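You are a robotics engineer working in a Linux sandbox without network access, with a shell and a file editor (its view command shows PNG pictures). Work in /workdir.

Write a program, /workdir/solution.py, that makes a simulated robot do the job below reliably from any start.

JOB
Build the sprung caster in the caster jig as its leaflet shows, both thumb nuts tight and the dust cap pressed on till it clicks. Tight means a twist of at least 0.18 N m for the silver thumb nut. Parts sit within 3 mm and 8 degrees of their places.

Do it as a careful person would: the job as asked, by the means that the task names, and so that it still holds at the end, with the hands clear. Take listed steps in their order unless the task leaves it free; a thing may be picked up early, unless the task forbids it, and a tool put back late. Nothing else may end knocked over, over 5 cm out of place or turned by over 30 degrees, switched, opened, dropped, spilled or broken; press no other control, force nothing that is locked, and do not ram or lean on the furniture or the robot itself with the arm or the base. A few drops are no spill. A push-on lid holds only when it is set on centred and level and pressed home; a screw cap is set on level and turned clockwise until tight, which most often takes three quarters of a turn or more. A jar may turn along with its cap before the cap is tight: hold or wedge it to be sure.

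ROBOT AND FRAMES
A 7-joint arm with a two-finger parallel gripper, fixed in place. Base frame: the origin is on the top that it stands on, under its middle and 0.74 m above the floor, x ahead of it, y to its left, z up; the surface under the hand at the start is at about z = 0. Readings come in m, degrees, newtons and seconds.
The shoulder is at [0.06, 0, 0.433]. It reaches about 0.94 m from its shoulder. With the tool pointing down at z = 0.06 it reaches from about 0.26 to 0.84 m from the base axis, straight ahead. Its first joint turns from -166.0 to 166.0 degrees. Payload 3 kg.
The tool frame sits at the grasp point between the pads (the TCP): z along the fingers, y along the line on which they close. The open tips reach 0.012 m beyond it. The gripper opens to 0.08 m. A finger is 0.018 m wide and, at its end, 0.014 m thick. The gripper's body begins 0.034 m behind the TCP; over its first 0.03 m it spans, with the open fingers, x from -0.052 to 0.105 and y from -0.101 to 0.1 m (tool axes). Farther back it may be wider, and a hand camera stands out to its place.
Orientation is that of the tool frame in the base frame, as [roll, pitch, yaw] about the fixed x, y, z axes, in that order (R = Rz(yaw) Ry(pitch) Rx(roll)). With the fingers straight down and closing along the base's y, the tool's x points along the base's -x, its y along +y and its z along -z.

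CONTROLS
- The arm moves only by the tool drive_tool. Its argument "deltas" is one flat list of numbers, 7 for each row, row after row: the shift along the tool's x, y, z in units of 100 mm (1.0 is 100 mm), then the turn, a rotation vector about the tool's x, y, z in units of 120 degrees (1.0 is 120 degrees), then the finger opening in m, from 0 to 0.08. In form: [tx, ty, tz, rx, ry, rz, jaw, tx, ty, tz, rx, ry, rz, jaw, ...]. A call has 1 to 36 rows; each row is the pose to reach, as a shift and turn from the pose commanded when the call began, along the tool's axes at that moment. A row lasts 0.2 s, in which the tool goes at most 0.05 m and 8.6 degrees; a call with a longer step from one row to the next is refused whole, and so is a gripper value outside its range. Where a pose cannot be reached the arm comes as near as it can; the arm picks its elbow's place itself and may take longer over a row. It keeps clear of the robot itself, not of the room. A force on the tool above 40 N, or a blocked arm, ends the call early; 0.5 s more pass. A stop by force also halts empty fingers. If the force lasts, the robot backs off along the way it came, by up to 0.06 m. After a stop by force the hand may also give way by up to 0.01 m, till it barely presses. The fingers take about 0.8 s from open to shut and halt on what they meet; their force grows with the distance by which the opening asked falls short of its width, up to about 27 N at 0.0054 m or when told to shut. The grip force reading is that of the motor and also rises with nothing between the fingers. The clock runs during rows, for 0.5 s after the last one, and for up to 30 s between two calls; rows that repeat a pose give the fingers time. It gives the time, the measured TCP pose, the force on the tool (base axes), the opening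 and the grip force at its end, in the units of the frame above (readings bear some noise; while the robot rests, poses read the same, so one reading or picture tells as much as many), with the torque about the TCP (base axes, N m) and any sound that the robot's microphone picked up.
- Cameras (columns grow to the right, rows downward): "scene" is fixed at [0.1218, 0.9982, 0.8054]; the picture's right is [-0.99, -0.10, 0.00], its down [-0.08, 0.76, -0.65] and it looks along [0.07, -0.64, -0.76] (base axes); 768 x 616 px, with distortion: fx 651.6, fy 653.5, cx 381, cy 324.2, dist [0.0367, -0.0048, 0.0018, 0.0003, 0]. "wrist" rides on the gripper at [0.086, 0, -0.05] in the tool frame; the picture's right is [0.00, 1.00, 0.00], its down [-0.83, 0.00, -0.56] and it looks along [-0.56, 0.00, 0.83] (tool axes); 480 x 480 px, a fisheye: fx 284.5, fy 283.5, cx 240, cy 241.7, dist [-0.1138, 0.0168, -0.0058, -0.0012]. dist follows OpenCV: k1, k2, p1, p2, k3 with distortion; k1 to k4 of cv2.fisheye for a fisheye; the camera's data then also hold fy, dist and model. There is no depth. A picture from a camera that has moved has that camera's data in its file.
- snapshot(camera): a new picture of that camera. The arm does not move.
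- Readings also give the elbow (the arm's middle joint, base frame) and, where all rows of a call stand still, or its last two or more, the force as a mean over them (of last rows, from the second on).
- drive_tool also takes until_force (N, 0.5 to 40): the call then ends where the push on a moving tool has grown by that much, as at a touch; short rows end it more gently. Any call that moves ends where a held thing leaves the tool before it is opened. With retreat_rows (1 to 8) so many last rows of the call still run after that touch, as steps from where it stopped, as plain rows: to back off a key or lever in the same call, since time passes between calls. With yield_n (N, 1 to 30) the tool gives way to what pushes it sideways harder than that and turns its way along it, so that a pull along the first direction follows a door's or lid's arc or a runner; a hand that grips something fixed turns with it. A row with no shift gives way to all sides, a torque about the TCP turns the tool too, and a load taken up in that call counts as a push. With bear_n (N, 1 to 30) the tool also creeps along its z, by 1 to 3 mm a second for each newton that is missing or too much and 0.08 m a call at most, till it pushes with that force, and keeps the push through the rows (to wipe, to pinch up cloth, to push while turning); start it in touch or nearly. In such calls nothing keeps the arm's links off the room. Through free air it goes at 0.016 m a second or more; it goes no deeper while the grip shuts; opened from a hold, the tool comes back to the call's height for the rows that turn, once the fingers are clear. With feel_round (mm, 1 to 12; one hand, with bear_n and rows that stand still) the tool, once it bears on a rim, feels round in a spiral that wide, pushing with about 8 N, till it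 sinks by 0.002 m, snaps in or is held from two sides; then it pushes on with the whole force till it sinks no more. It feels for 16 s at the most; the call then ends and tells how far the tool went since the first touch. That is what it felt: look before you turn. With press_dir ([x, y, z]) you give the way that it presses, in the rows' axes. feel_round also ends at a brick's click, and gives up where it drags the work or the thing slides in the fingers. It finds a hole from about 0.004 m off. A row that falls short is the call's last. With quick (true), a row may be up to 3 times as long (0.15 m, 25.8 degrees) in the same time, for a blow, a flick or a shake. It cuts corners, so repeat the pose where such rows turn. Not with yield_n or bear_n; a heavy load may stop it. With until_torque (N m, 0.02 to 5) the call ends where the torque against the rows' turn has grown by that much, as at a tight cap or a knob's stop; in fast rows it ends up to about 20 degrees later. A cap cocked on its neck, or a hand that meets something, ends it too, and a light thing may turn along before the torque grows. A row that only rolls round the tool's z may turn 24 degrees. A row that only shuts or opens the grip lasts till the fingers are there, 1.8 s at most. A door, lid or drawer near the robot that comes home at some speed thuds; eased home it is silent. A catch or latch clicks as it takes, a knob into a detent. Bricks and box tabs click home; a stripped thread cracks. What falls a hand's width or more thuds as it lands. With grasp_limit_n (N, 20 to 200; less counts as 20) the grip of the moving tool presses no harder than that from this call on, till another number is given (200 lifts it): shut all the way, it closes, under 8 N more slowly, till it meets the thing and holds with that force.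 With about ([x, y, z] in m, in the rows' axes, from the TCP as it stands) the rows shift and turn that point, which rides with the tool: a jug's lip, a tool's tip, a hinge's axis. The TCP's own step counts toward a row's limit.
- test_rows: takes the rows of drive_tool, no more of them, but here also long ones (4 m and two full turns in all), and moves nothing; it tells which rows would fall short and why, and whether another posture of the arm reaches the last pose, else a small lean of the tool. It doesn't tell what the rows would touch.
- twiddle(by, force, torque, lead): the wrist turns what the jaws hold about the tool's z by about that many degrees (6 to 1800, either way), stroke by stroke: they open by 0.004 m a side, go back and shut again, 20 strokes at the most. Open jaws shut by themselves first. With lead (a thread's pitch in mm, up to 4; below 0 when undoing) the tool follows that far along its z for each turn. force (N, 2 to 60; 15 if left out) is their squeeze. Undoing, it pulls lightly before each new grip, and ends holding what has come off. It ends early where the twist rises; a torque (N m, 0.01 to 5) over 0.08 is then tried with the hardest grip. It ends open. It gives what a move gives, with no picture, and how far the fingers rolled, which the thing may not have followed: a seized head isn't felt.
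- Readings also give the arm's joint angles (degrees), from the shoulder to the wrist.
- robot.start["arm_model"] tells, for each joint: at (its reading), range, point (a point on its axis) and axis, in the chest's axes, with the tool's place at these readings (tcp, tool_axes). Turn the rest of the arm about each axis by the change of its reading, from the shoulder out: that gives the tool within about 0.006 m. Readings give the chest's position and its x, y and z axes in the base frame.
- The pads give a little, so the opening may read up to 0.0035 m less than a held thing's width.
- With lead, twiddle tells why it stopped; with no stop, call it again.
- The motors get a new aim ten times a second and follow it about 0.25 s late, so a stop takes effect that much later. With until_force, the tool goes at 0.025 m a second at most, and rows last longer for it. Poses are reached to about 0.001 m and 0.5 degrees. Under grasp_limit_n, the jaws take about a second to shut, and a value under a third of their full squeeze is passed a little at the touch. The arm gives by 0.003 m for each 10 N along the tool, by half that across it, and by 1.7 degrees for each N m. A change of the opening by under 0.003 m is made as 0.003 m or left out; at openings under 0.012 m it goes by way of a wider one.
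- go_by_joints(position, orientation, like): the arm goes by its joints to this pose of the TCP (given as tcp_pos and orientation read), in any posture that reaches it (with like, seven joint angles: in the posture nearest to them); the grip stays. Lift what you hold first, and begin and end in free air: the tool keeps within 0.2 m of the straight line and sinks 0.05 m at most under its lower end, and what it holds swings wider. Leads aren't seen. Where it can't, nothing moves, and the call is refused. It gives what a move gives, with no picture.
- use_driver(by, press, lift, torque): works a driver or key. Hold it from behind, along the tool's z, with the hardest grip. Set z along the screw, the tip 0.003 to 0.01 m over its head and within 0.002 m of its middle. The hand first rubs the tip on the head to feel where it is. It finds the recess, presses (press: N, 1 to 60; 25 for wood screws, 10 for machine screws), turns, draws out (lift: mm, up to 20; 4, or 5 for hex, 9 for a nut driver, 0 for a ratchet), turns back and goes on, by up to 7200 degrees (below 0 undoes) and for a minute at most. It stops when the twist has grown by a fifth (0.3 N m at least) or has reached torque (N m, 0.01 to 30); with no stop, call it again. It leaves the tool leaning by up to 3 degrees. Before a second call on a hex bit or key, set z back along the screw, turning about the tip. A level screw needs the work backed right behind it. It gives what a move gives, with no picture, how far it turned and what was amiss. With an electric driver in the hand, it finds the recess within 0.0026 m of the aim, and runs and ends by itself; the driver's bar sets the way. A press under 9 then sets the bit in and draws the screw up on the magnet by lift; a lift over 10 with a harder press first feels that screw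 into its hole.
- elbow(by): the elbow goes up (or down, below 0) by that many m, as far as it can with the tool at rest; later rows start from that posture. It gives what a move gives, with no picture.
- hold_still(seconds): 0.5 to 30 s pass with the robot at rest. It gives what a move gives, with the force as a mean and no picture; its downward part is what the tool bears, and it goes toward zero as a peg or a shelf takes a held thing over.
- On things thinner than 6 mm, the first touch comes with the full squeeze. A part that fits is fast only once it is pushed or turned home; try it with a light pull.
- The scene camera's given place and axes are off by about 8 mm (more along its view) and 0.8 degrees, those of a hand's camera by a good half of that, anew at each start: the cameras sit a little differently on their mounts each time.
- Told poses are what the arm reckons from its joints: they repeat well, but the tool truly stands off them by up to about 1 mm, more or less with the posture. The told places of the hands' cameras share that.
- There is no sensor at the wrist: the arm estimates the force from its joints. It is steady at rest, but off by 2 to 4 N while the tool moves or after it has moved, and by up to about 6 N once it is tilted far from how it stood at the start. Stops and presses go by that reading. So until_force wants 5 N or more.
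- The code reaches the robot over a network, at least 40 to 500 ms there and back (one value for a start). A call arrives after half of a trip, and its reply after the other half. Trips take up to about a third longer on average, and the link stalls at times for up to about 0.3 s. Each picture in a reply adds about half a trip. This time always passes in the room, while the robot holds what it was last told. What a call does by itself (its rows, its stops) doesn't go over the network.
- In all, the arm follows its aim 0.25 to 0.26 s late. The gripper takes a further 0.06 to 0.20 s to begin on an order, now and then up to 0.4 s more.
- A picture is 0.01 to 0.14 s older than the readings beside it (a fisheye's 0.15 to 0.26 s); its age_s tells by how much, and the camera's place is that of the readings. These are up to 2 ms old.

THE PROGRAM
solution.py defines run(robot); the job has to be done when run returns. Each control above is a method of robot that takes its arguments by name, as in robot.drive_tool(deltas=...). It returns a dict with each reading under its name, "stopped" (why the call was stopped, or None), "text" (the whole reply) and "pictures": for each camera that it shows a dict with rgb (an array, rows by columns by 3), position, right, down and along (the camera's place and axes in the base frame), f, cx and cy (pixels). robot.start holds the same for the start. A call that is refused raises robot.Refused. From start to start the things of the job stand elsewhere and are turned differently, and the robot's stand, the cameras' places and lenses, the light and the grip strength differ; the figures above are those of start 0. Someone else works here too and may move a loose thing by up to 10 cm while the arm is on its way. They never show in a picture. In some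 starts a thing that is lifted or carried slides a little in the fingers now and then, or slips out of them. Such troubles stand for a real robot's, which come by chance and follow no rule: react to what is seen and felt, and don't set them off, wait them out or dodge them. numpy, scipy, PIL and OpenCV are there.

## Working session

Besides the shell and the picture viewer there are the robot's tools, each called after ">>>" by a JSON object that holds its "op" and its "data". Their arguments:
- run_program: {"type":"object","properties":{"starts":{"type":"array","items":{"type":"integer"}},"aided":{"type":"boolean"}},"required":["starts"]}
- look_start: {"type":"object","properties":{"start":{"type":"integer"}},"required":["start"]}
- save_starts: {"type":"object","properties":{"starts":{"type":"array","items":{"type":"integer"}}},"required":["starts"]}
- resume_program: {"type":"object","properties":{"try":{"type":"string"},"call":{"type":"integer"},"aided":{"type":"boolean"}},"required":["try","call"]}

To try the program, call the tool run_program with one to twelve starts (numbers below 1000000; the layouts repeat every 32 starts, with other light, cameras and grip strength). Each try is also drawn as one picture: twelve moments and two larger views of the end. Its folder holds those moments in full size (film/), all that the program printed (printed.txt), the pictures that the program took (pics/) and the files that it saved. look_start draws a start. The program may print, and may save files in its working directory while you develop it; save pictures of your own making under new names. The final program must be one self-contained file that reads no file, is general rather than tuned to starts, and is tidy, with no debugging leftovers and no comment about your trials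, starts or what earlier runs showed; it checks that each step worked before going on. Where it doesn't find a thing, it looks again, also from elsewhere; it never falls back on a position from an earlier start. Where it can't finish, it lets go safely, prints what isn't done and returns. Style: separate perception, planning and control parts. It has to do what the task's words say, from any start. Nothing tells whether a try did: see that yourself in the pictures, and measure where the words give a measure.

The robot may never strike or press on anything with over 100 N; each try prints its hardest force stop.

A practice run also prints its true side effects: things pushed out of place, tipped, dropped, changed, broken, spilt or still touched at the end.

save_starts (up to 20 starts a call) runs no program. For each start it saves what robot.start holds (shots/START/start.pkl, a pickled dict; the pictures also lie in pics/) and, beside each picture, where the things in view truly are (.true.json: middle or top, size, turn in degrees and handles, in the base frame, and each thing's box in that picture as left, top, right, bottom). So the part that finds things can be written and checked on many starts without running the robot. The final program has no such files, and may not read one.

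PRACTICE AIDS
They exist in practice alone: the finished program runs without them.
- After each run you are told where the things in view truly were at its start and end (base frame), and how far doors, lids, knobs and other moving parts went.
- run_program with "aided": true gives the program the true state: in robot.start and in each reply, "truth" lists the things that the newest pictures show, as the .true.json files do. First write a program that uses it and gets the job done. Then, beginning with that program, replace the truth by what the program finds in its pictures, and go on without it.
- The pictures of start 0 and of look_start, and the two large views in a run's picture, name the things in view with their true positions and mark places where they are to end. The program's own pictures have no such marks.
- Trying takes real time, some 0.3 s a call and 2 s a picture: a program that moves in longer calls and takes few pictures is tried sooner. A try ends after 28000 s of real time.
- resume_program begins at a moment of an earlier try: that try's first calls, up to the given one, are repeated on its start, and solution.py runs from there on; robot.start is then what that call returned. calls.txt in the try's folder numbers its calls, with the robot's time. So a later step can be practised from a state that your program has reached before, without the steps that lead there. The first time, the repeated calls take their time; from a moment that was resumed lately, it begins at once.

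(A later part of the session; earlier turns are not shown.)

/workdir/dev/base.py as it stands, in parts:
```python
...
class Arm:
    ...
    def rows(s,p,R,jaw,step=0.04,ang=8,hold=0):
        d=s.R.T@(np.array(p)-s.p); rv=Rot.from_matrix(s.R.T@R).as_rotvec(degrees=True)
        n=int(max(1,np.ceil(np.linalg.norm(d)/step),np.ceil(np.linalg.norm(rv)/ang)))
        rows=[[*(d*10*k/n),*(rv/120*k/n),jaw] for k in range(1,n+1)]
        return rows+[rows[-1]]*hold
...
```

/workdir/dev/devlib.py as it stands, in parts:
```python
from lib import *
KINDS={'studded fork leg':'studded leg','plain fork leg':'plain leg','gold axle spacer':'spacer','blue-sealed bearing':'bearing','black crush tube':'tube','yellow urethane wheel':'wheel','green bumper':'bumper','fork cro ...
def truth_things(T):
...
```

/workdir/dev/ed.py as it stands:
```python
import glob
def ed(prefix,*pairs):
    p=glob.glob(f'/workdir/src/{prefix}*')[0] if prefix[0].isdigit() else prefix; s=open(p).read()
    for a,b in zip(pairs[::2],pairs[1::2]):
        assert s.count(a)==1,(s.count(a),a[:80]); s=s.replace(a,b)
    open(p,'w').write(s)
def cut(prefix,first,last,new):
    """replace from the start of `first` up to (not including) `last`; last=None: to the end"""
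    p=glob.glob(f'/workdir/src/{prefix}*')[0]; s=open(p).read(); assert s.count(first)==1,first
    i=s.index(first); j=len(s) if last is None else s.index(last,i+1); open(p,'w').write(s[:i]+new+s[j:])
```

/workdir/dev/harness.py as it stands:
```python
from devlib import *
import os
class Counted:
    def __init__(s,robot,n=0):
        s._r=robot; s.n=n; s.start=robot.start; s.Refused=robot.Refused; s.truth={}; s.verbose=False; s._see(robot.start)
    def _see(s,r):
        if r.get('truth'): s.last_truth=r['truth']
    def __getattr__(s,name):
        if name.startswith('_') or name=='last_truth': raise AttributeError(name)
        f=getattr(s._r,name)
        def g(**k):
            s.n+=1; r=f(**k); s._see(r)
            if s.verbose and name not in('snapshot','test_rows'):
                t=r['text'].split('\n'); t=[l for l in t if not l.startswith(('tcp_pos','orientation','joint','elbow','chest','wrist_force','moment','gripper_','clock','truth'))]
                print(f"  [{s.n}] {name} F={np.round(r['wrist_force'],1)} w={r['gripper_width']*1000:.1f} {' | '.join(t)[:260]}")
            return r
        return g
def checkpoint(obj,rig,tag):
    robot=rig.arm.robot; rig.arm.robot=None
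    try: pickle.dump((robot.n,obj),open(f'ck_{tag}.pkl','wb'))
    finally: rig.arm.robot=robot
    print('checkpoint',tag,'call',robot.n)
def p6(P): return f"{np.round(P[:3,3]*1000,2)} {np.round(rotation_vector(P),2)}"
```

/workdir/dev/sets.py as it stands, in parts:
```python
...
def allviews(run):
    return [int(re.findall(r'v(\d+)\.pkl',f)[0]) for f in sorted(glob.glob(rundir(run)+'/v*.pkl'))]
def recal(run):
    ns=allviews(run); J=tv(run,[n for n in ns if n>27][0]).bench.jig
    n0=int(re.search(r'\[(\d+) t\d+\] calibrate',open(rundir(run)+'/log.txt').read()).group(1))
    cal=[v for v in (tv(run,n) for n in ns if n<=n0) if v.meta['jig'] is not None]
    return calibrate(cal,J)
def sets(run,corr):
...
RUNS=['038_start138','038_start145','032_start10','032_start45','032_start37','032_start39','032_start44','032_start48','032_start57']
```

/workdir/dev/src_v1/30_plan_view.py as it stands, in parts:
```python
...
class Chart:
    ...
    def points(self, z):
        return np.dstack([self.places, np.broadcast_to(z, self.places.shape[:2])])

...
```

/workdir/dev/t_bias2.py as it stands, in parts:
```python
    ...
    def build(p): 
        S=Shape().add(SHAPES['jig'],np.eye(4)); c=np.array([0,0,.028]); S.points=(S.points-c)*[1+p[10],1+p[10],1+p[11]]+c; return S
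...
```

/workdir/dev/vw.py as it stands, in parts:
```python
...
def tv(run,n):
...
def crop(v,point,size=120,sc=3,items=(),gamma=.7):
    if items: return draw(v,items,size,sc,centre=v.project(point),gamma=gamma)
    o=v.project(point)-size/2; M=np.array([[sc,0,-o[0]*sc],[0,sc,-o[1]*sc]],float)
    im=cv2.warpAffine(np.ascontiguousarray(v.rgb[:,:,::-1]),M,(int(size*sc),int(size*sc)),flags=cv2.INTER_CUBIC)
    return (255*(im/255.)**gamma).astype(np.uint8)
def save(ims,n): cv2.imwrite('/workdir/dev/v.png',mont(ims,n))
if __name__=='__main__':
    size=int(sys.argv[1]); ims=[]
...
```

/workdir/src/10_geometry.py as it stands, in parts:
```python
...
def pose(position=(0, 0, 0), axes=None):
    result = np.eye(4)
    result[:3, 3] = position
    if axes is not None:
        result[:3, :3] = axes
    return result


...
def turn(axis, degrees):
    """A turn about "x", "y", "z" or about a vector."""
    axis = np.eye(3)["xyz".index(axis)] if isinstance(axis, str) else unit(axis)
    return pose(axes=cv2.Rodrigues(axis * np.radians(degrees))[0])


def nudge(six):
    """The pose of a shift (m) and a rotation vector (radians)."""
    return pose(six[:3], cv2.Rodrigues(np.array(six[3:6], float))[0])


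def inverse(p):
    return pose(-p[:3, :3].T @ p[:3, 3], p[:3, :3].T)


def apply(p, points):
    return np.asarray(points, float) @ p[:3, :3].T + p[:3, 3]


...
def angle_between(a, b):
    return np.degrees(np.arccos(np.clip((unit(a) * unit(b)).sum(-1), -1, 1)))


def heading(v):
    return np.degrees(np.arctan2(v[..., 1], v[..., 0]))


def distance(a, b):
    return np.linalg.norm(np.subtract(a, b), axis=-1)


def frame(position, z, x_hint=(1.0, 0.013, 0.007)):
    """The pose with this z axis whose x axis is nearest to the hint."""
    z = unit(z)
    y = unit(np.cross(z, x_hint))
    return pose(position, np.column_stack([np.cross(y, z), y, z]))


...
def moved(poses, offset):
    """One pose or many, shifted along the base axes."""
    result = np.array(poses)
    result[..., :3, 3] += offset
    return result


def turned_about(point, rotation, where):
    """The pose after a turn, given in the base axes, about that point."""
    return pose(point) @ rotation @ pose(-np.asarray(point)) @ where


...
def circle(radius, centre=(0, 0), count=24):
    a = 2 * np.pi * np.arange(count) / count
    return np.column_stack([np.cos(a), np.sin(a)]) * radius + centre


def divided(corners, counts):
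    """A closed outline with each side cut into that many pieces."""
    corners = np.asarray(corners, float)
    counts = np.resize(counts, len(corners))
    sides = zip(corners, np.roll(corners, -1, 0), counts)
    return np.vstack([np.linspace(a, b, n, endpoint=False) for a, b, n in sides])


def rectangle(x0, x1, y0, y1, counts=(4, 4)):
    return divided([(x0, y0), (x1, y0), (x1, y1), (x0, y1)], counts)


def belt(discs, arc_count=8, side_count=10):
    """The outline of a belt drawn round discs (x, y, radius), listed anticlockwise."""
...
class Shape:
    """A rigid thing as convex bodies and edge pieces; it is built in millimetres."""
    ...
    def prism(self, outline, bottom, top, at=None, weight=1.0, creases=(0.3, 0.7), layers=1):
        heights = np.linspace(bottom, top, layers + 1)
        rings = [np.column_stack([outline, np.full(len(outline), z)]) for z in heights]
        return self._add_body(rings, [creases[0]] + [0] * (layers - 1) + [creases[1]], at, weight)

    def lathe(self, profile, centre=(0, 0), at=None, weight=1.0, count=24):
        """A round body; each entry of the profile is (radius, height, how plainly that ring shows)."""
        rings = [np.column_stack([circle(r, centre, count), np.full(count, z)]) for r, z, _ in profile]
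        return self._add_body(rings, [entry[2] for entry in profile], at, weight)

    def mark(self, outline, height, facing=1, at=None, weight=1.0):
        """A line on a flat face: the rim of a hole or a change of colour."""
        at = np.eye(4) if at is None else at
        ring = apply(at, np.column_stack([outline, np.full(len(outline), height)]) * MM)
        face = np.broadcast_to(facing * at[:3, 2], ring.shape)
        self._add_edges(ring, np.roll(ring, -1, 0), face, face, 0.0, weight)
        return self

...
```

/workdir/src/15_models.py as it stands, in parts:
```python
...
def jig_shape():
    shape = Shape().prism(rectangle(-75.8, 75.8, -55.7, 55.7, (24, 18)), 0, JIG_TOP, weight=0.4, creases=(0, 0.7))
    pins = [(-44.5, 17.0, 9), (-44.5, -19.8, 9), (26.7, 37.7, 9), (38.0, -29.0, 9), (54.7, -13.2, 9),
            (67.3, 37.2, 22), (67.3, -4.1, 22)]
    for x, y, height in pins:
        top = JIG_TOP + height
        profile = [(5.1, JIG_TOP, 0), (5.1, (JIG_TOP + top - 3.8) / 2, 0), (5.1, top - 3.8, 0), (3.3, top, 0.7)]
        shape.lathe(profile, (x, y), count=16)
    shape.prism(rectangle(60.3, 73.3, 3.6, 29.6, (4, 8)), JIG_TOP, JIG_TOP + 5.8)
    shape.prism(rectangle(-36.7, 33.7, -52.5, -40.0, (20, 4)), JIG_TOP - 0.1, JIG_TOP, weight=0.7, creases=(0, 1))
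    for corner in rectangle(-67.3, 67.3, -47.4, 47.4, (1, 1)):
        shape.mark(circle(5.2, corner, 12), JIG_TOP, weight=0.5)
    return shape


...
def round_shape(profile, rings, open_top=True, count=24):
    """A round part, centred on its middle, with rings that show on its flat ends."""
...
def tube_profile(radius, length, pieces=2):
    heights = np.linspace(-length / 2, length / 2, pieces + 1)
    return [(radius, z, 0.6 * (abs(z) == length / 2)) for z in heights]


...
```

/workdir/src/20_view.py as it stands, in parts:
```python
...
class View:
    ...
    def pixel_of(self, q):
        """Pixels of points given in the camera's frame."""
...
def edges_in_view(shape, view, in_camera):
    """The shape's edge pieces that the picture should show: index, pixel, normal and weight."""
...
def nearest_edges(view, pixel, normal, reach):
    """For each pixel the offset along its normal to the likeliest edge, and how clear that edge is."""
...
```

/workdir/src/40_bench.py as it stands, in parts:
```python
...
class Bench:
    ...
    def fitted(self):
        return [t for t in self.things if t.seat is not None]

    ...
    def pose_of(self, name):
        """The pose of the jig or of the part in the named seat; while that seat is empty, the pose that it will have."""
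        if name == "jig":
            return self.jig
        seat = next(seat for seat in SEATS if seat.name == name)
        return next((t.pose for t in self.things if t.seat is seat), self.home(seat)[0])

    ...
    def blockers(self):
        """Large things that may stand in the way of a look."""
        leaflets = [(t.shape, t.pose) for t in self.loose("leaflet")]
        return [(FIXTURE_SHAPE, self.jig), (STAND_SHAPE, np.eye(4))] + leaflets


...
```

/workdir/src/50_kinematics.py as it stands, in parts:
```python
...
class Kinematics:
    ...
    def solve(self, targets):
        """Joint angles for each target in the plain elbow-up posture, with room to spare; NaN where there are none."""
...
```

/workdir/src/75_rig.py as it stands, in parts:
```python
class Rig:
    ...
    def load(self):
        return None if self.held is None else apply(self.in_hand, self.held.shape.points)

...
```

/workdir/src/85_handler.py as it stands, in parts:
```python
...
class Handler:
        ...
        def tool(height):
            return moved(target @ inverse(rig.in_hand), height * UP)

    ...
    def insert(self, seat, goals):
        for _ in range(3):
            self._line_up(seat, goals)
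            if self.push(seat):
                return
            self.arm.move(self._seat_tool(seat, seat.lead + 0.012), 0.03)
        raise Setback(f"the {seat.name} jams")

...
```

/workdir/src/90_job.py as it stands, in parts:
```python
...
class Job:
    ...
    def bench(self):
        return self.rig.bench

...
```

```bash
cd /workdir/dev; python - <<'E'
from ed import *
ed('15','''rectangle(-75.8, 75.8, -55.7, 55.7, (24, 18))''','''rectangle(-76.4, 76.4, -56.2, 56.2, (24, 18))''',
'''    pins = [(-44.5, 17.0, 9), (-44.5, -19.8, 9), (26.7, 37.7, 9), (38.0, -29.0, 9), (54.7, -13.2, 9),
            (67.3, 37.2, 22), (67.3, -4.1, 22)]''','''    pins = [(-44.9, 17.2, 9), (-44.9, -20.0, 9), (26.9, 38.0, 9), (38.3, -29.3, 9), (55.2, -13.3, 9),
            (67.9, 37.5, 22.2), (67.9, -4.1, 22.2)]''',
'rectangle(60.3, 73.3, 3.6, 29.6, (4, 8))','rectangle(60.8, 74.0, 3.6, 29.9, (4, 8))',
'rectangle(-36.7, 33.7, -52.5, -40.0, (20, 4))','rectangle(-37.0, 34.0, -53.0, -40.4, (20, 4))',
'rectangle(-67.3, 67.3, -47.4, 47.4, (1, 1))','rectangle(-67.9, 67.9, -47.8, 47.8, (1, 1))')
E
cat > mksets.py <<'E'
from sets import *
ALL={}
for run in RUNS:
    corr,J,s=recal(run); print(run,p6(corr),round(s,2))
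    for kind,P,vs,fl in sets(run,corr):
        for v in vs: v.bench=None; v.meta=None; v.held=None; v._slopes=None
        ALL.setdefault(kind,[]).append((run,P,vs,fl))
pickle.dump(ALL,open('/tmp/sets.pkl','wb')); print({k:len(v) for k,v in ALL.items()})
E
python mksets.py
cat > ba2.py <<'E'
from devlib import *
ALL=pickle.load(open('/tmp/sets.pkl','rb'))
def gba(kind,build,par,sig,names,z=None,items=None,rounds=(3,2,2,2)):
    """shape parameters + per-instance x,y,z,(yaw); each instance rests squarely"""
    items=items or ALL[kind]; par=np.array(par,float); p0=par.copy(); sig=np.array(sig,float); poses=[]
    for run,P,vs,fl in items:
        if kind in ROUND:
            up=P[2,2]
            if abs(up)>.98: P=pose([P[0,3],P[1,3],z(fl)]) if up>0 or kind in END_FOR_END else None
            elif abs(up)<.1 and kind in('cap','barrel'): P=frame([P[0,3],P[1,3],z(fl)],P[:3,2]*[1,1,0])
            else: P=None
        else: P=pose([P[0,3],P[1,3],z(fl)])@turn('z',heading(P[:3,0])) if P[2,2]>.998 else None
        if P is not None: poses.append([P,vs,P[2,3]])
    n=len(par)
    for reach in rounds:
        S=build(par); Ss=[build(par+.01*e).points for e in np.eye(n)]; rows=[];rs=[];ws=[]; sup=[]
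        for k,(P,vs,z0) in enumerate(poses):
            for v in vs:
                T=inverse(v.pose)@P; idx,px,nn,wt=edges_in_view(S,v,T)
                if not len(idx): continue
                off,cl=nearest_edges(v,px,nn,reach); J=np.zeros((len(idx),n+4*len(poses)))
                for j,Q in enumerate(Ss): J[:,j]=((v.pixel_of(apply(T,Q[idx]))-px)*nn).sum(1)/.01
                for j in range(4):
                    Q=moved(P,np.eye(3)[j]*1e-5) if j<3 else turned_about(P[:3,3],turn('z',.01),P)
                    J[:,n+4*k+j]=((v.pixel_of(apply(inverse(v.pose)@Q,S.points[idx]))-px)*nn).sum(1)/.01
                rows.append(J);rs.append(off);ws.append(wt*cl); sup.append((wt*cl*np.exp(-.5*(off/.7)**2)).sum()/wt.sum())
        J=np.vstack(rows);r=np.concatenate(rs);w=np.concatenate(ws)
        sg=np.r_[sig,np.tile([3,3,.15,3],len(poses))]; cur=np.r_[par-p0,np.ravel([[0,0,(P[2,3]-z0)*1000,0] for P,_,z0 in poses])]
        d=np.zeros(len(sg)); sc=max(.25*reach,.45)
        for _ in range(6):
            t=w/(1+((r-J@d)/sc)**2); H=J.T@(J*t[:,None])+np.diag(sg**-2.); d=np.linalg.solve(H,J.T@(t*r)-cur/sg**2)
        par+=d[:n]
        for k,e in enumerate(d[n:].reshape(-1,4)):
            P=poses[k][0]; poses[k][0]=moved(turned_about(P[:3,3],turn('z',e[3]),P),e[:3]/1000)
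    sd=np.sqrt(np.diag(np.linalg.inv(H)))[:n]
    print(kind,len(poses),'support %.2f'%np.mean(sup),'dz %.2f'%np.mean([(P[2,3]-z0)*1000 for P,_,z0 in poses]),' '.join(f'{a}={b:.2f}({c:.2f})' for a,b,c in zip(names.split(),par,sd)))
    return par,poses
if __name__=='__main__':
    gba('spacer',lambda p:round_shape(tube_profile(p[0],p[1]),[(p[2],1)]),[7.1,7.8,4.3],[1]*3,'r len hole',lambda f:.022)
    gba('bearing',lambda p:round_shape(tube_profile(p[0],p[1]),[(p[2],.6),(p[3],1),(p[4],1)]),[10.6,7.2,4.1,6.1,9.2],[1]*5,'r len a b c',lambda f:.0215)
    gba('tube',lambda p:round_shape(tube_profile(p[0],p[1]),[(p[2],.4)]),[6.25,9.8,4.1],[1]*3,'r len hole',lambda f:.023)
    def nut(p):
        s=Shape().lathe([(p[0],-8,.5),(p[0],-5,0),(p[0],p[1],.3)]).lathe([(p[2]-.5,p[1],.1),(p[2],p[1]+.5,.3),(p[2],3,0),(p[2],p[4]-.5,0),(p[3],p[4],1)])
        return s.mark(circle(p[5]),p[4]).mark(circle(p[5]),-8,-1)
    gba('nut',nut,[7.3,-2,12.6,12.1,8,4.5],[1]*6,'boss under r face top hole',lambda f:f+.008)
    def wheel(p):
        half=[(p[0],p[1]),(p[2],12),(p[3],7)]
        return round_shape([(r,-z,0) for r,z in half]+[(p[4],0,0)]+[(r,z,0) for r,z in half[::-1]],[(p[5],1),(p[6],1)],count=32)
    gba('wheel',wheel,[21.7,15,25.6,28.2,28.7,17.3,10.9],[1]*7,'r15 top r12 r7 r0 hub recess',lambda f:f+.015)
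    gba('barrel',lambda p:round_shape(tube_profile(p[0],p[1],8),[(p[2],1)]),[15.7,35.6,5.4],[1]*3,'r len hole',lambda f:.0256)
    gba('cap',lambda p:round_shape([(p[0]-.5,-p[4],.4),(p[0],.5-p[4],0),(p[0],-1,0),(p[0],p[1],0),(p[2],p[4]-1,0),(p[3],p[4],.1)],[(5.9,.4)],open_top=False),[15.6,5.7,14.6,12.3,9],[1]*5,'r z r8 r9 half',lambda f:.0256)
    gba('bumper',lambda p:round_shape(tube_profile(p[0],p[1],8),[(p[2],1)]),[10.6,38.6,3.6],[1]*3,'r len hole',lambda f:f+.0195)
    def leg(p):
        A,V,N=(0,0),p[0:2],p[2:4]
        s=Shape().prism(belt([(*A,p[4]),(*N,p[5]),(*V,p[6])]),0,p[7]).mark(circle(p[8],p[9:11]),p[7])
        for c,r,t in((A,p[11],p[13]),(V,p[11],p[13]),(N,p[12],p[14])): s.lathe(rod(r,6,t,.7),c,count=16)
        return s
    gba('studded leg',leg,[62,18,68,-9,16.8,12.7,15.8,6,6.1,34,3,3.85,2.9,63,51.5],[1]*15,'vx vy nx ny rA rN rV th hr hx hy rs rp top ptop',lambda f:f)
    def plain(p):
        A,V,N=(0,0),p[0:2],p[2:4]
        s=Shape().prism(belt([(*A,p[4]),(*N,p[5]),(*V,p[6])]),0,p[7]).mark(circle(p[8],p[9:11]),p[7])
        for c,r in((A,p[11]),(V,p[11]),(N,p[12])): s.mark(circle(r,c,16),p[7])
        return s
    gba('plain leg',plain,[62,18,68,-9,16.8,12.7,15.8,6,6.1,34,3,4,3.1],[1]*13,'vx vy nx ny rA rN rV th hr hx hy rs rp',lambda f:.018)
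E
time python ba2.py
```

```text
038_start138 [1.55 1.14 4.76] [-0.21  0.19  0.19] 0.78
038_start145 [ 3.33 -4.61  6.22] [-0.41  0.02  0.8 ] 0.79
032_start10 [ 0.72 -1.96  5.11] [-0.4   0.21 -0.52] 0.8
032_start45 [ 3.16 -2.5  -1.46] [ 0.09 -0.27  0.16] 0.78
032_start37 [2.17 1.23 2.83] [-0.47  0.04  0.4 ] 0.8
032_start39 [-4.66  3.73  4.05] [ 0.02  0.49 -0.3 ] 0.75
032_start44 [ 1.1  -0.92  1.53] [-0.25  0.68  0.26] 0.81
032_start48 [ 0.05 -2.69  1.65] [-0.32  0.44  0.22] 0.82
032_start57 [ 0.3   1.16 -2.48] [-0.66 -0.03 -0.04] 0.79
{'studded leg': 9, 'spacer': 14, 'bearing': 18, 'tube': 9, 'wheel': 9, 'crown': 7, 'bumper': 8, 'plain leg': 5, 'nut': 12, 'barrel': 10, 'cap': 2}
spacer 14 support 0.74 dz 0.03 r=7.33(0.02) len=7.30(0.05) hole=4.20(0.03)
bearing 18 support 0.66 dz -0.00 r=10.85(0.02) len=7.28(0.04) a=4.15(0.03) b=6.19(0.02) c=9.37(0.02)
tube 9 support 0.73 dz 0.07 r=6.28(0.02) len=9.39(0.07) hole=3.96(0.07)
nut 12 support 0.60 dz -0.01 boss=7.25(0.10) under=-3.28(0.07) r=12.27(0.03) face=12.29(0.02) top=7.89(0.05) hole=4.41(0.03)
wheel 9 support 0.66 dz -0.08 r15=22.26(0.09) top=15.06(0.03) r12=26.17(0.03) r7=28.72(0.02) r0=29.16(0.04) hub=17.40(0.01) recess=11.07(0.03)
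barrel 10 support 0.33 dz 0.05 r=16.06(0.02) len=34.42(0.08) hole=6.19(0.03)
cap 2 support 0.65 dz 0.15 r=16.27(0.06) z=4.47(0.33) r8=14.36(0.15) r9=13.41(0.25) half=9.12(0.09)
bumper 8 support 0.73 dz -0.02 r=10.97(0.02) len=36.56(0.07) hole=3.18(0.04)
studded leg 5 support 0.75 dz 0.04 vx=62.59(0.17) vy=18.25(0.56) nx=68.69(0.10) ny=-9.19(0.62) rA=16.99(0.03) rN=12.80(0.04) rV=15.96(0.06) th=5.56(0.06) hr=6.49(0.03) hx=34.27(0.06) hy=3.13(0.31) rs=3.84(0.02) rp=2.96(0.02) top=62.83(0.06) ptop=52.60(0.09)
plain leg 5 support 0.74 dz -0.03 vx=62.70(0.18) vy=18.21(0.57) nx=68.65(0.11) ny=-9.11(0.63) rA=17.02(0.04) rN=13.07(0.04) rV=16.01(0.04) th=6.09(0.05) hr=6.31(0.03) hx=34.38(0.08) hy=3.07(0.32) rs=4.28(0.03) rp=3.52(0.03)
real	0m9.965s
user	0m11.159s
sys	0m2.327s
```

```bash
cd /workdir/dev; cat > t_bias4.py <<'E'
from sets import *
S=SHAPES['jig']; c=np.array([0,0,.028])
for run in RUNS[:7]:
    corr,J,s=recal(run); vs=[]
    for n in allviews(run):
        if n>260: break
        v=tv(run,n)
        if v.meta['jig'] is None: continue
        v.pose=v.told@corr
        if v.meta['held']:
            if v.meta['in_hand'] is None: continue
            v.blockers.append((SHAPES[v.meta['held']],v.tool@v.meta['in_hand']))
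        v.blockers+=[(t.shape,t.pose) for t in v.bench.things if t.kind!='leaflet' and t is not getattr(v,'held',None)]
        if edges_in_view(S,v,inverse(v.pose)@J)[3].sum()>80 and angle_between(v.eye-J[:3,3],UP)<50: vs.append(v)
    def proj(p,v,P):
        q=apply(inverse(v.pose@nudge(p[:6]))@J@nudge([*p[6:9],0,0,p[9]]),(P-c)*(1+p[10])+c)
        return (v.pixel_of(q)-v.centre)*(1+p[11])+v.centre
    p=np.zeros(12); sig=np.array([.005]*3+[.02]*3+[.01,.01,.00005,.02,.02,.02])
    for reach in (3,2,2,2):
        Js=[];r=[];w=[]
        for v in vs:
            idx,_,nn,wt=edges_in_view(S,v,inverse(v.pose)@J); P=S.points[idx]; px=proj(p,v,P)
            off,cl=nearest_edges(v,px,nn,reach)
            Js.append(np.column_stack([((proj(p+1e-5*e,v,P)-px)*nn).sum(1)/1e-5 for e in np.eye(12)])); r.append(off); w.append(wt*cl)
        Jm=np.vstack(Js);r=np.concatenate(r);w=np.concatenate(w);d=np.zeros(12)
        for _ in range(6):
            t=w/(1+((r-Jm@d)/.6)**2);H=Jm.T@(Jm*t[:,None])+np.diag(sig**-2.); d=np.linalg.solve(H,Jm.T@(t*r)-p/sig**2)
        p+=d
    print(run,len(vs),'ranges',np.percentile([distance(v.eye,J[:3,3]) for v in vs],[0,50,90,100]).round(2),'cam',(p[:3]*1000).round(2),np.degrees(p[3:6]).round(2),'scale,f %',(p[10:]*100).round(2),(np.sqrt(np.diag(np.linalg.inv(H)))[10:]*100).round(2))
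E
time python t_bias4.py
```

```text
038_start138 36 ranges [0.14 0.19 0.31 0.44] cam [ 0.16 -0.08  1.33] [ 0.01 -0.02 -0.19] scale,f % [-0.56 -0.19] [0.02 0.05]
038_start145 29 ranges [0.16 0.18 0.36 0.48] cam [-0.39  0.14  1.31] [ 0.11  0.12 -0.13] scale,f % [-0.59 -0.1 ] [0.03 0.05]
032_start10 34 ranges [0.15 0.19 0.39 0.44] cam [0.1  0.39 1.47] [ 0.18 -0.04  0.04] scale,f % [-0.64 -0.16] [0.03 0.04]
032_start45 41 ranges [0.16 0.21 0.36 0.46] cam [-0.58  0.14  1.14] [ 0.08  0.14 -0.07] scale,f % [-0.47 -0.1 ] [0.04 0.05]
032_start37 29 ranges [0.15 0.2  0.36 0.45] cam [0.25 0.27 1.46] [ 0.16 -0.04 -0.05] scale,f % [-0.81 -0.03] [0.04 0.05]
032_start39 33 ranges [0.13 0.19 0.33 0.44] cam [0.69 0.29 1.2 ] [ 0.14 -0.22  0.05] scale,f % [-0.4  -0.13] [0.03 0.05]
032_start44 29 ranges [0.16 0.21 0.28 0.45] cam [0.06 0.62 1.77] [ 0.25 -0.04  0.01] scale,f % [-0.89 -0.11] [0.03 0.06]
real	0m42.219s
user	0m40.481s
sys	0m1.880s
```

```bash
cd /workdir/dev; python - <<'E'
from ed import *
ed('15','''rectangle(-76.4, 76.4, -56.2, 56.2, (24, 18))''','''rectangle(-76, 76, -56, 56, (24, 18))''',
'''    pins = [(-44.9, 17.2, 9), (-44.9, -20.0, 9), (26.9, 38.0, 9), (38.3, -29.3, 9), (55.2, -13.3, 9),
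            (67.9, 37.5, 22.2), (67.9, -4.1, 22.2)]''','''    pins = [(-44.7, 17.1, 9), (-44.7, -19.9, 9), (26.8, 37.9, 9), (38.2, -29.1, 9), (54.9, -13.3, 9),
            (67.6, 37.4, 22), (67.6, -4.1, 22)]''',
'rectangle(60.8, 74.0, 3.6, 29.9, (4, 8))','rectangle(60.5, 73.6, 3.6, 29.7, (4, 8))',
'rectangle(-37.0, 34.0, -53.0, -40.4, (20, 4))','rectangle(-36.8, 33.8, -52.7, -40.2, (20, 4))',
'rectangle(-67.9, 67.9, -47.8, 47.8, (1, 1))','rectangle(-67.6, 67.6, -47.6, 47.6, (1, 1))')
E
cat > t_bias5.py <<'E'
from sets import *
S=SHAPES['studded leg']
for run in RUNS:
    corr,J,s=recal(run); A=[];B=[];C=[]
    for kind,P,vs,fl in sets(run,corr):
        if kind=='studded leg' and P[2,2]>.998:
            A+=[fit(S,[v],P,(3,3,3,.01,.01,2),(4,3,2,2))[0][2,3]*1000-fl*1000 for v in vs]
            C.append(fit(S,vs,P,(3,3,3,.01,.01,2),(4,3,2,2),slack=1)[0][2,3]*1000-fl*1000)
    for n in allviews(run):
        if n>150: break
        v=tv(run,n)
        if v.meta['jig'] is None or not v.bench.fitted() or len(v.bench.fitted())>3: continue
        v.pose=v.told@corr; L=v.bench.pose_of('studded leg')
        if distance(v.eye,L[:3,3])>.2 or (v.meta['held'] and v.meta['in_hand'] is None): continue
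        if v.meta['held']: v.blockers.append((SHAPES[v.meta['held']],v.tool@v.meta['in_hand']))
        Q,s=fit(S,[v],L,(3,3,3,.01,.01,2),(4,3,2,2))
        if s>.5: B.append(Q[2,3]*1000)
    print(run,'bench',np.round(A,1),np.round(C,1),'jig',np.round(B,1))
E
python t_bias5.py
```

```text
038_start138 bench [ 0.  -0.  -0.3 -0.1] [-0.3] jig [28.1 28.5 28.4 28.  28.1 28.4]
038_start145 bench [] [] jig [28.7 28.7 28.9 28.6 28.4 28.6]
032_start10 bench [-0.4  0.6  0.3  0.1] [-0.3] jig [28.6 28.1 28.3 28.5 28.3 28.2]
032_start45 bench [] [] jig [28.6 28.5 28.2 28.5 28.5]
032_start37 bench [ 0.1  0.1  0.4 -0. ] [-0.8] jig [28.2 28.4 28.5 28.2 28.1 28.5]
032_start39 bench [] [] jig [28.2 28.2 28.2 28.3 28.1 28.2]
032_start44 bench [-0.3 -0.4 -0.5 -0.1] [-0.6] jig [28.1 27.9 27.9 28.  28.  27.9]
032_start48 bench [0.6 0.1 0.1 0.1] [-0.3] jig [28.1 28.2 27.9 27.8 27.9 28.3]
032_start57 bench [] [] jig [28.4 28.4 28.4 28.  27.2 28.5 28.3]
```

```bash
cd /workdir/dev; python mksets.py >/dev/null; cat > ba3.py <<'E'
from ba2 import *
def prof(r,L,c,a,b,pieces=2,cr=None):
    cr=c if cr is None else cr
    side=[(r,z,a*(k in(0,pieces))) for k,z in enumerate(np.linspace(c-L/2,L/2-c,pieces+1))]
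    return [(r-cr,-L/2,b)]+side+[(r-cr,L/2,b)]
for a,b in((.6,0),(0,.6),(.3,.3)):
    print('--',a,b)
    gba('spacer',lambda p:round_shape(prof(p[0],8,p[1],a,b),[(p[2],1)]),[7.1,.5,4.3],[1]*3,'r c hole',lambda f:.022)
    gba('bearing',lambda p:round_shape(prof(p[0],7,p[1],a,b),[(p[2],.6),(p[3],1),(p[4],1)]),[10.7,.3,4.1,6.1,9.2],[1]*5,'r c a b c',lambda f:.0215)
    gba('tube',lambda p:round_shape(prof(p[0],10,p[1],a,b),[(p[2],.4)]),[6.25,.4,4.1],[1]*3,'r c hole',lambda f:.023)
    gba('barrel',lambda p:round_shape(prof(p[0],36,p[1],a,b,8),[(p[2],1)]),[15.8,.8,5.8],[1]*3,'r c hole',lambda f:.0256)
    for h in (3.2,4.5): gba('bumper',lambda p:round_shape(prof(p[0],39,p[1],a,b,8),[(p[2],1)]),[10.8,1.2,h],[1]*3,'r c hole',lambda f:f+.0195)
def nut(p):
    s=Shape().lathe([(p[0],-8,.5),(p[0],-5,0),(p[0],p[1],.3)]).lathe([(p[2],p[1],.4),(p[2],3,0),(p[2],p[3],.8)])
    return s.mark(circle(p[4]),p[3]).mark(circle(p[4]),-8,-1)
gba('nut',nut,[7.3,-2.5,12.3,8,4.5],[1]*5,'boss under r top hole',lambda f:f+.008)
def wheel(p):
    half=[(p[0],p[1]),(p[2],12),(p[3],7)]
    return round_shape([(r,-z,0) for r,z in half]+[(p[4],0,0)]+[(r,z,0) for r,z in half[::-1]],[(p[5],1),(p[6],1)],count=32)
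gba('wheel',wheel,[21.7,15,25.6,28.2,28.7,17.3,10.9],[1]*7,'r15 top r12 r7 r0 hub recess',lambda f:f+.015)
gba('cap',lambda p:round_shape([(p[0]-.5,-p[4],.4),(p[0],.5-p[4],0),(p[0],-1,0),(p[0],p[1],0),(p[2],p[4]-1,0),(p[3],p[4],.1)],[(5.9,.4)],open_top=False),[15.6,5.7,14.6,12.3,9],[1]*5,'r z r8 r9 half',lambda f:.0256)
def leg(p):
    A,V,N=(0,0),p[0:2],p[2:4]
    s=Shape().prism(belt([(*A,p[4]),(*N,p[5]),(*V,p[6])]),0,p[7]).mark(circle(p[8],p[9:11]),p[7])
    for c,r,t in((A,p[11],p[13]),(V,p[11],p[13]),(N,p[12],p[14])): s.lathe(rod(r,6,t,.7),c,count=16)
    return s
gba('studded leg',leg,[62,18,68,-9,16.8,12.7,15.8,6,6.1,34,3,3.85,2.9,63,51.5],[1]*15,'vx vy nx ny rA rN rV th hr hx hy rs rp top ptop',lambda f:f)
def plain(p):
    A,V,N=(0,0),p[0:2],p[2:4]
    s=Shape().prism(belt([(*A,p[4]),(*N,p[5]),(*V,p[6])]),0,p[7]).mark(circle(p[8],p[9:11]),p[7])
    for c,r in((A,p[11]),(V,p[11]),(N,p[12])): s.mark(circle(r,c,16),p[7])
    return s
gba('plain leg',plain,[62,18,68,-9,16.8,12.7,15.8,6,6.1,34,3,4,3.1],[1]*13,'vx vy nx ny rA rN rV th hr hx hy rs rp',lambda f:.018)
def crown(p):
    nose=circle(p[0],count=24)[6:19]
    outline=divided(np.vstack([nose,[(p[1],-p[0]),(p[1],p[0])]]),[1]*12+[10,8,10])
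    s=Shape().prism(outline,0,p[2],layers=6).mark(circle(p[3],count=16),p[2])
    return s.lathe(rod(p[4],p[1],p[5],1),(-p[6],0),at=ALONG_X,count=16)
gba('crown',crown,[15,43,40,4.1,5.2,89,20],[1]*7,'r root top hole stem tip h',lambda f:f)
E
python ba3.py | sed 's/([0-9.]*)//g'; python - <<'E'
import sys; sys.path.insert(0,'/workdir/dev')
from ba2 import *
from vw import crop,save
ims=[]
for kind,k in (('barrel',0),('barrel',5),('bumper',0)):
    run,P,vs,fl=ALL[kind][k]
    for v in (vs[0],vs[-2],vs[-1]): ims.append(crop(v,P[:3,3],150,2.6,[(SHAPES[kind],P)]))
save(ims,3)
E
```

```text
-- 0.6 0
spacer 14 support 0.73 dz -0.16 r=7.27 c=0.39 hole=4.33
bearing 18 support 0.67 dz -0.22 r=10.92 c=-0.03 a=4.16 b=6.17 c=9.33
tube 9 support 0.71 dz -0.08 r=6.27 c=0.45 hole=4.29
barrel 10 support 0.33 dz 0.04 r=15.90 c=0.51 hole=6.37
bumper 8 support 0.75 dz -0.13 r=10.94 c=1.32 hole=3.05
bumper 8 support 0.76 dz 0.01 r=10.96 c=1.47 hole=4.69
-- 0 0.6
spacer 14 support 0.73 dz -0.19 r=7.27 c=0.25 hole=4.33
bearing 18 support 0.67 dz -0.13 r=10.94 c=1.60 a=4.15 b=6.19 c=9.33
tube 9 support 0.70 dz -0.10 r=6.26 c=0.30 hole=4.30
barrel 10 support 0.31 dz -0.02 r=15.92 c=0.86 hole=6.40
bumper 8 support 0.72 dz -0.07 r=10.89 c=1.21 hole=3.05
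bumper 8 support 0.75 dz 0.00 r=10.90 c=1.22 hole=4.70
-- 0.3 0.3
spacer 14 support 0.73 dz -0.18 r=7.26 c=0.30 hole=4.33
bearing 18 support 0.67 dz -0.23 r=10.90 c=-0.06 a=4.16 b=6.18 c=9.33
tube 9 support 0.70 dz -0.09 r=6.26 c=0.36 hole=4.30
barrel 10 support 0.31 dz 0.00 r=15.91 c=0.80 hole=6.41
bumper 8 support 0.73 dz -0.10 r=10.92 c=1.27 hole=3.05
bumper 8 support 0.75 dz -0.01 r=10.93 c=1.32 hole=4.70
nut 12 support 0.64 dz 0.01 boss=6.18 under=-3.27 r=12.19 top=7.51 hole=4.42
wheel 9 support 0.70 dz -0.17 r15=21.77 top=14.75 r12=25.82 r7=28.61 r0=29.01 hub=17.33 recess=11.26
cap 2 support 0.70 dz 0.09 r=16.06 z=4.83 r8=14.31 r9=12.35 half=9.32
studded leg 5 support 0.77 dz -0.05 vx=62.21 vy=18.18 nx=68.32 ny=-9.11 rA=16.95 rN=12.77 rV=15.93 th=5.41 hr=6.45 hx=34.07 hy=3.14 rs=3.84 rp=2.94 top=62.64 ptop=52.53
plain leg 5 support 0.79 dz -0.21 vx=62.39 vy=18.10 nx=68.35 ny=-9.03 rA=16.94 rN=13.04 rV=15.99 th=5.84 hr=6.25 hx=34.24 hy=3.02 rs=4.23 rp=3.49
crown 7 support 0.67 dz -0.04 r=14.92 root=43.04 top=39.97 hole=4.10 stem=5.85 tip=89.15 h=19.64
```

View /workdir/dev/v.png

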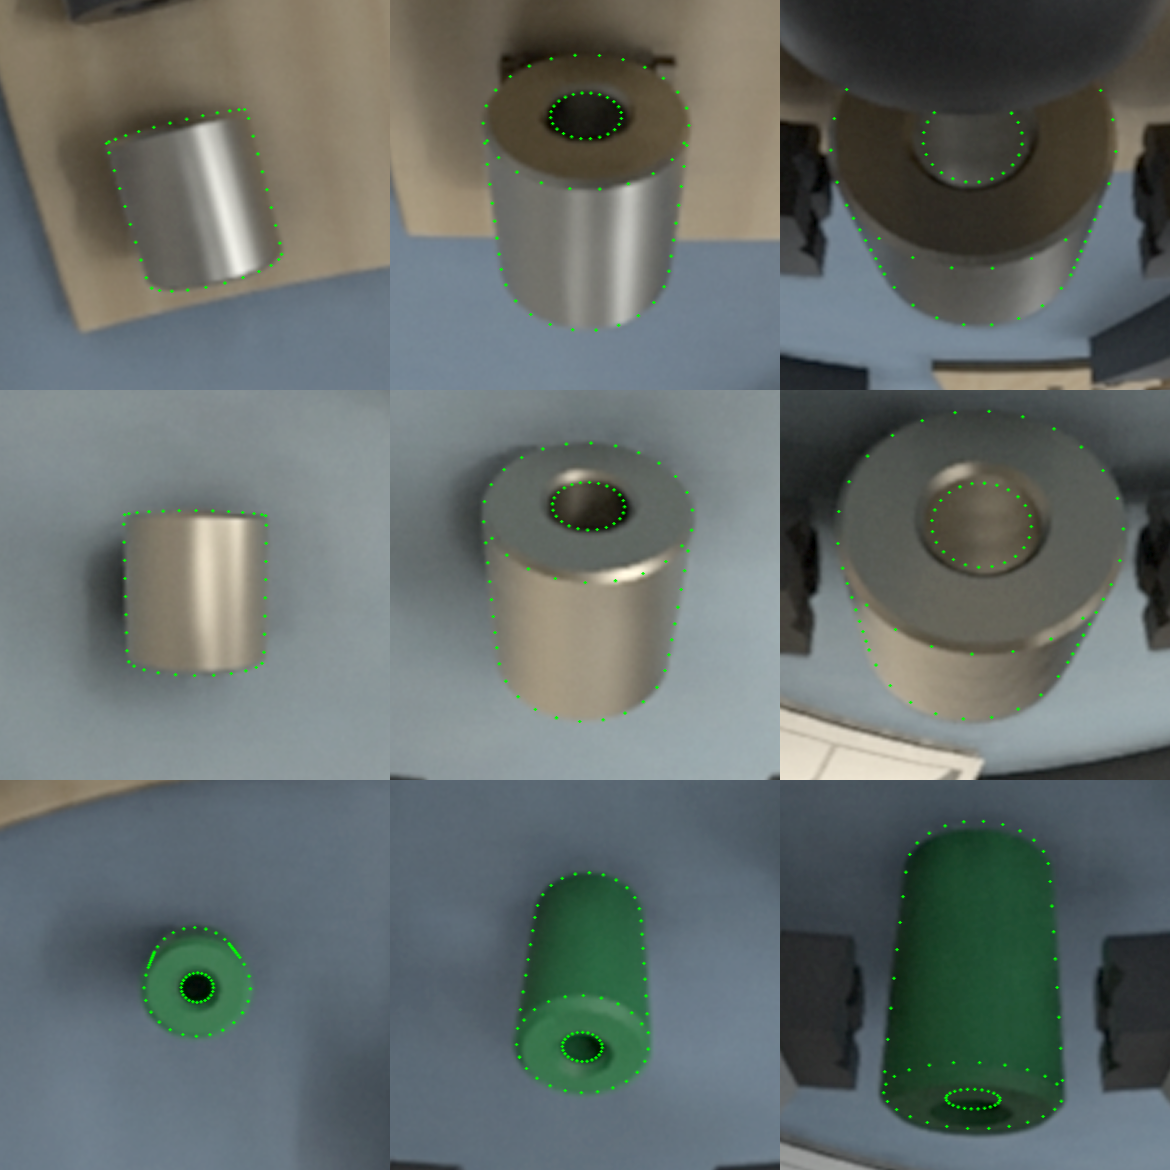

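```bash
cd /workdir/dev; cat > ba4.py <<'E'
from ba2 import *
def prof(r,L,c,a,b,pieces=2,cr=None):
    cr=c if cr is None else cr
    side=[(r,z,a*(k in(0,pieces))) for k,z in enumerate(np.linspace(c-L/2,L/2-c,pieces+1))]
    return [(r-cr,-L/2,b)]+side+[(r-cr,L/2,b)]
print([(round(P[2,3]*1000,1),fl) for _,P,_,fl in ALL['barrel']])
for a,b in((.6,0),(0,.6),(.3,.3)):
  for h in (6.1,7.1):
    gba('barrel',lambda p:round_shape(prof(p[0],36,p[1],a,b,8),[(p[2],1)]),[15.8,.8,h],[1]*3,'r c hole',lambda f:.0256 if f else .0157)
E
python ba4.py | sed 's/([0-9.]*)//g'; python - <<'E'
import json,glob
for s in (1,3,4,24,29):
    T=json.load(open(glob.glob(f'/workdir/shots/{s}/**/*scene*.true.json',recursive=True)[0]))
    print(s,[(t['tilt'],t['centre'][2],t['size']) for t in (T if isinstance(T,list) else T['things']) if 'nut' in t['name']])
E
```

```text
[(np.float64, array), (np.float64, array), (np.float64, array), (np.float64, array), (np.float64, array), (np.float64, array), (np.float64, array), (np.float64, array), (np.float64, array), (np.float64, array)]
barrel 10 support 0.64 dz -0.04 r=15.94 c=0.55 hole=6.35
barrel 10 support 0.64 dz -0.16 r=16.00 c=0.93 hole=7.38
barrel 10 support 0.60 dz -0.07 r=15.96 c=0.84 hole=6.39
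barrel 10 support 0.63 dz -0.12 r=15.98 c=0.90 hole=7.38
barrel 10 support 0.62 dz -0.06 r=15.95 c=0.52 hole=6.35
barrel 10 support 0.63 dz -0.15 r=16.00 c=0.93 hole=7.38
1 [(0, 0.008, [0.025, 0.025, 0.016]), (54, 0.012, [0.025, 0.025, 0.016])]
3 [(0, 0.008, [0.025, 0.025, 0.016]), (90, 0.013, [0.025, 0.025, 0.016])]
4 [(0, 0.008, [0.025, 0.025, 0.016]), (180, 0.008, [0.025, 0.025, 0.016])]
24 [(0, 0.008, [0.025, 0.025, 0.016]), (53, 0.012, [0.025, 0.025, 0.016])]
29 [(17, 0.01, [0.025, 0.025, 0.016]), (0, 0.008, [0.025, 0.025, 0.016])]
```

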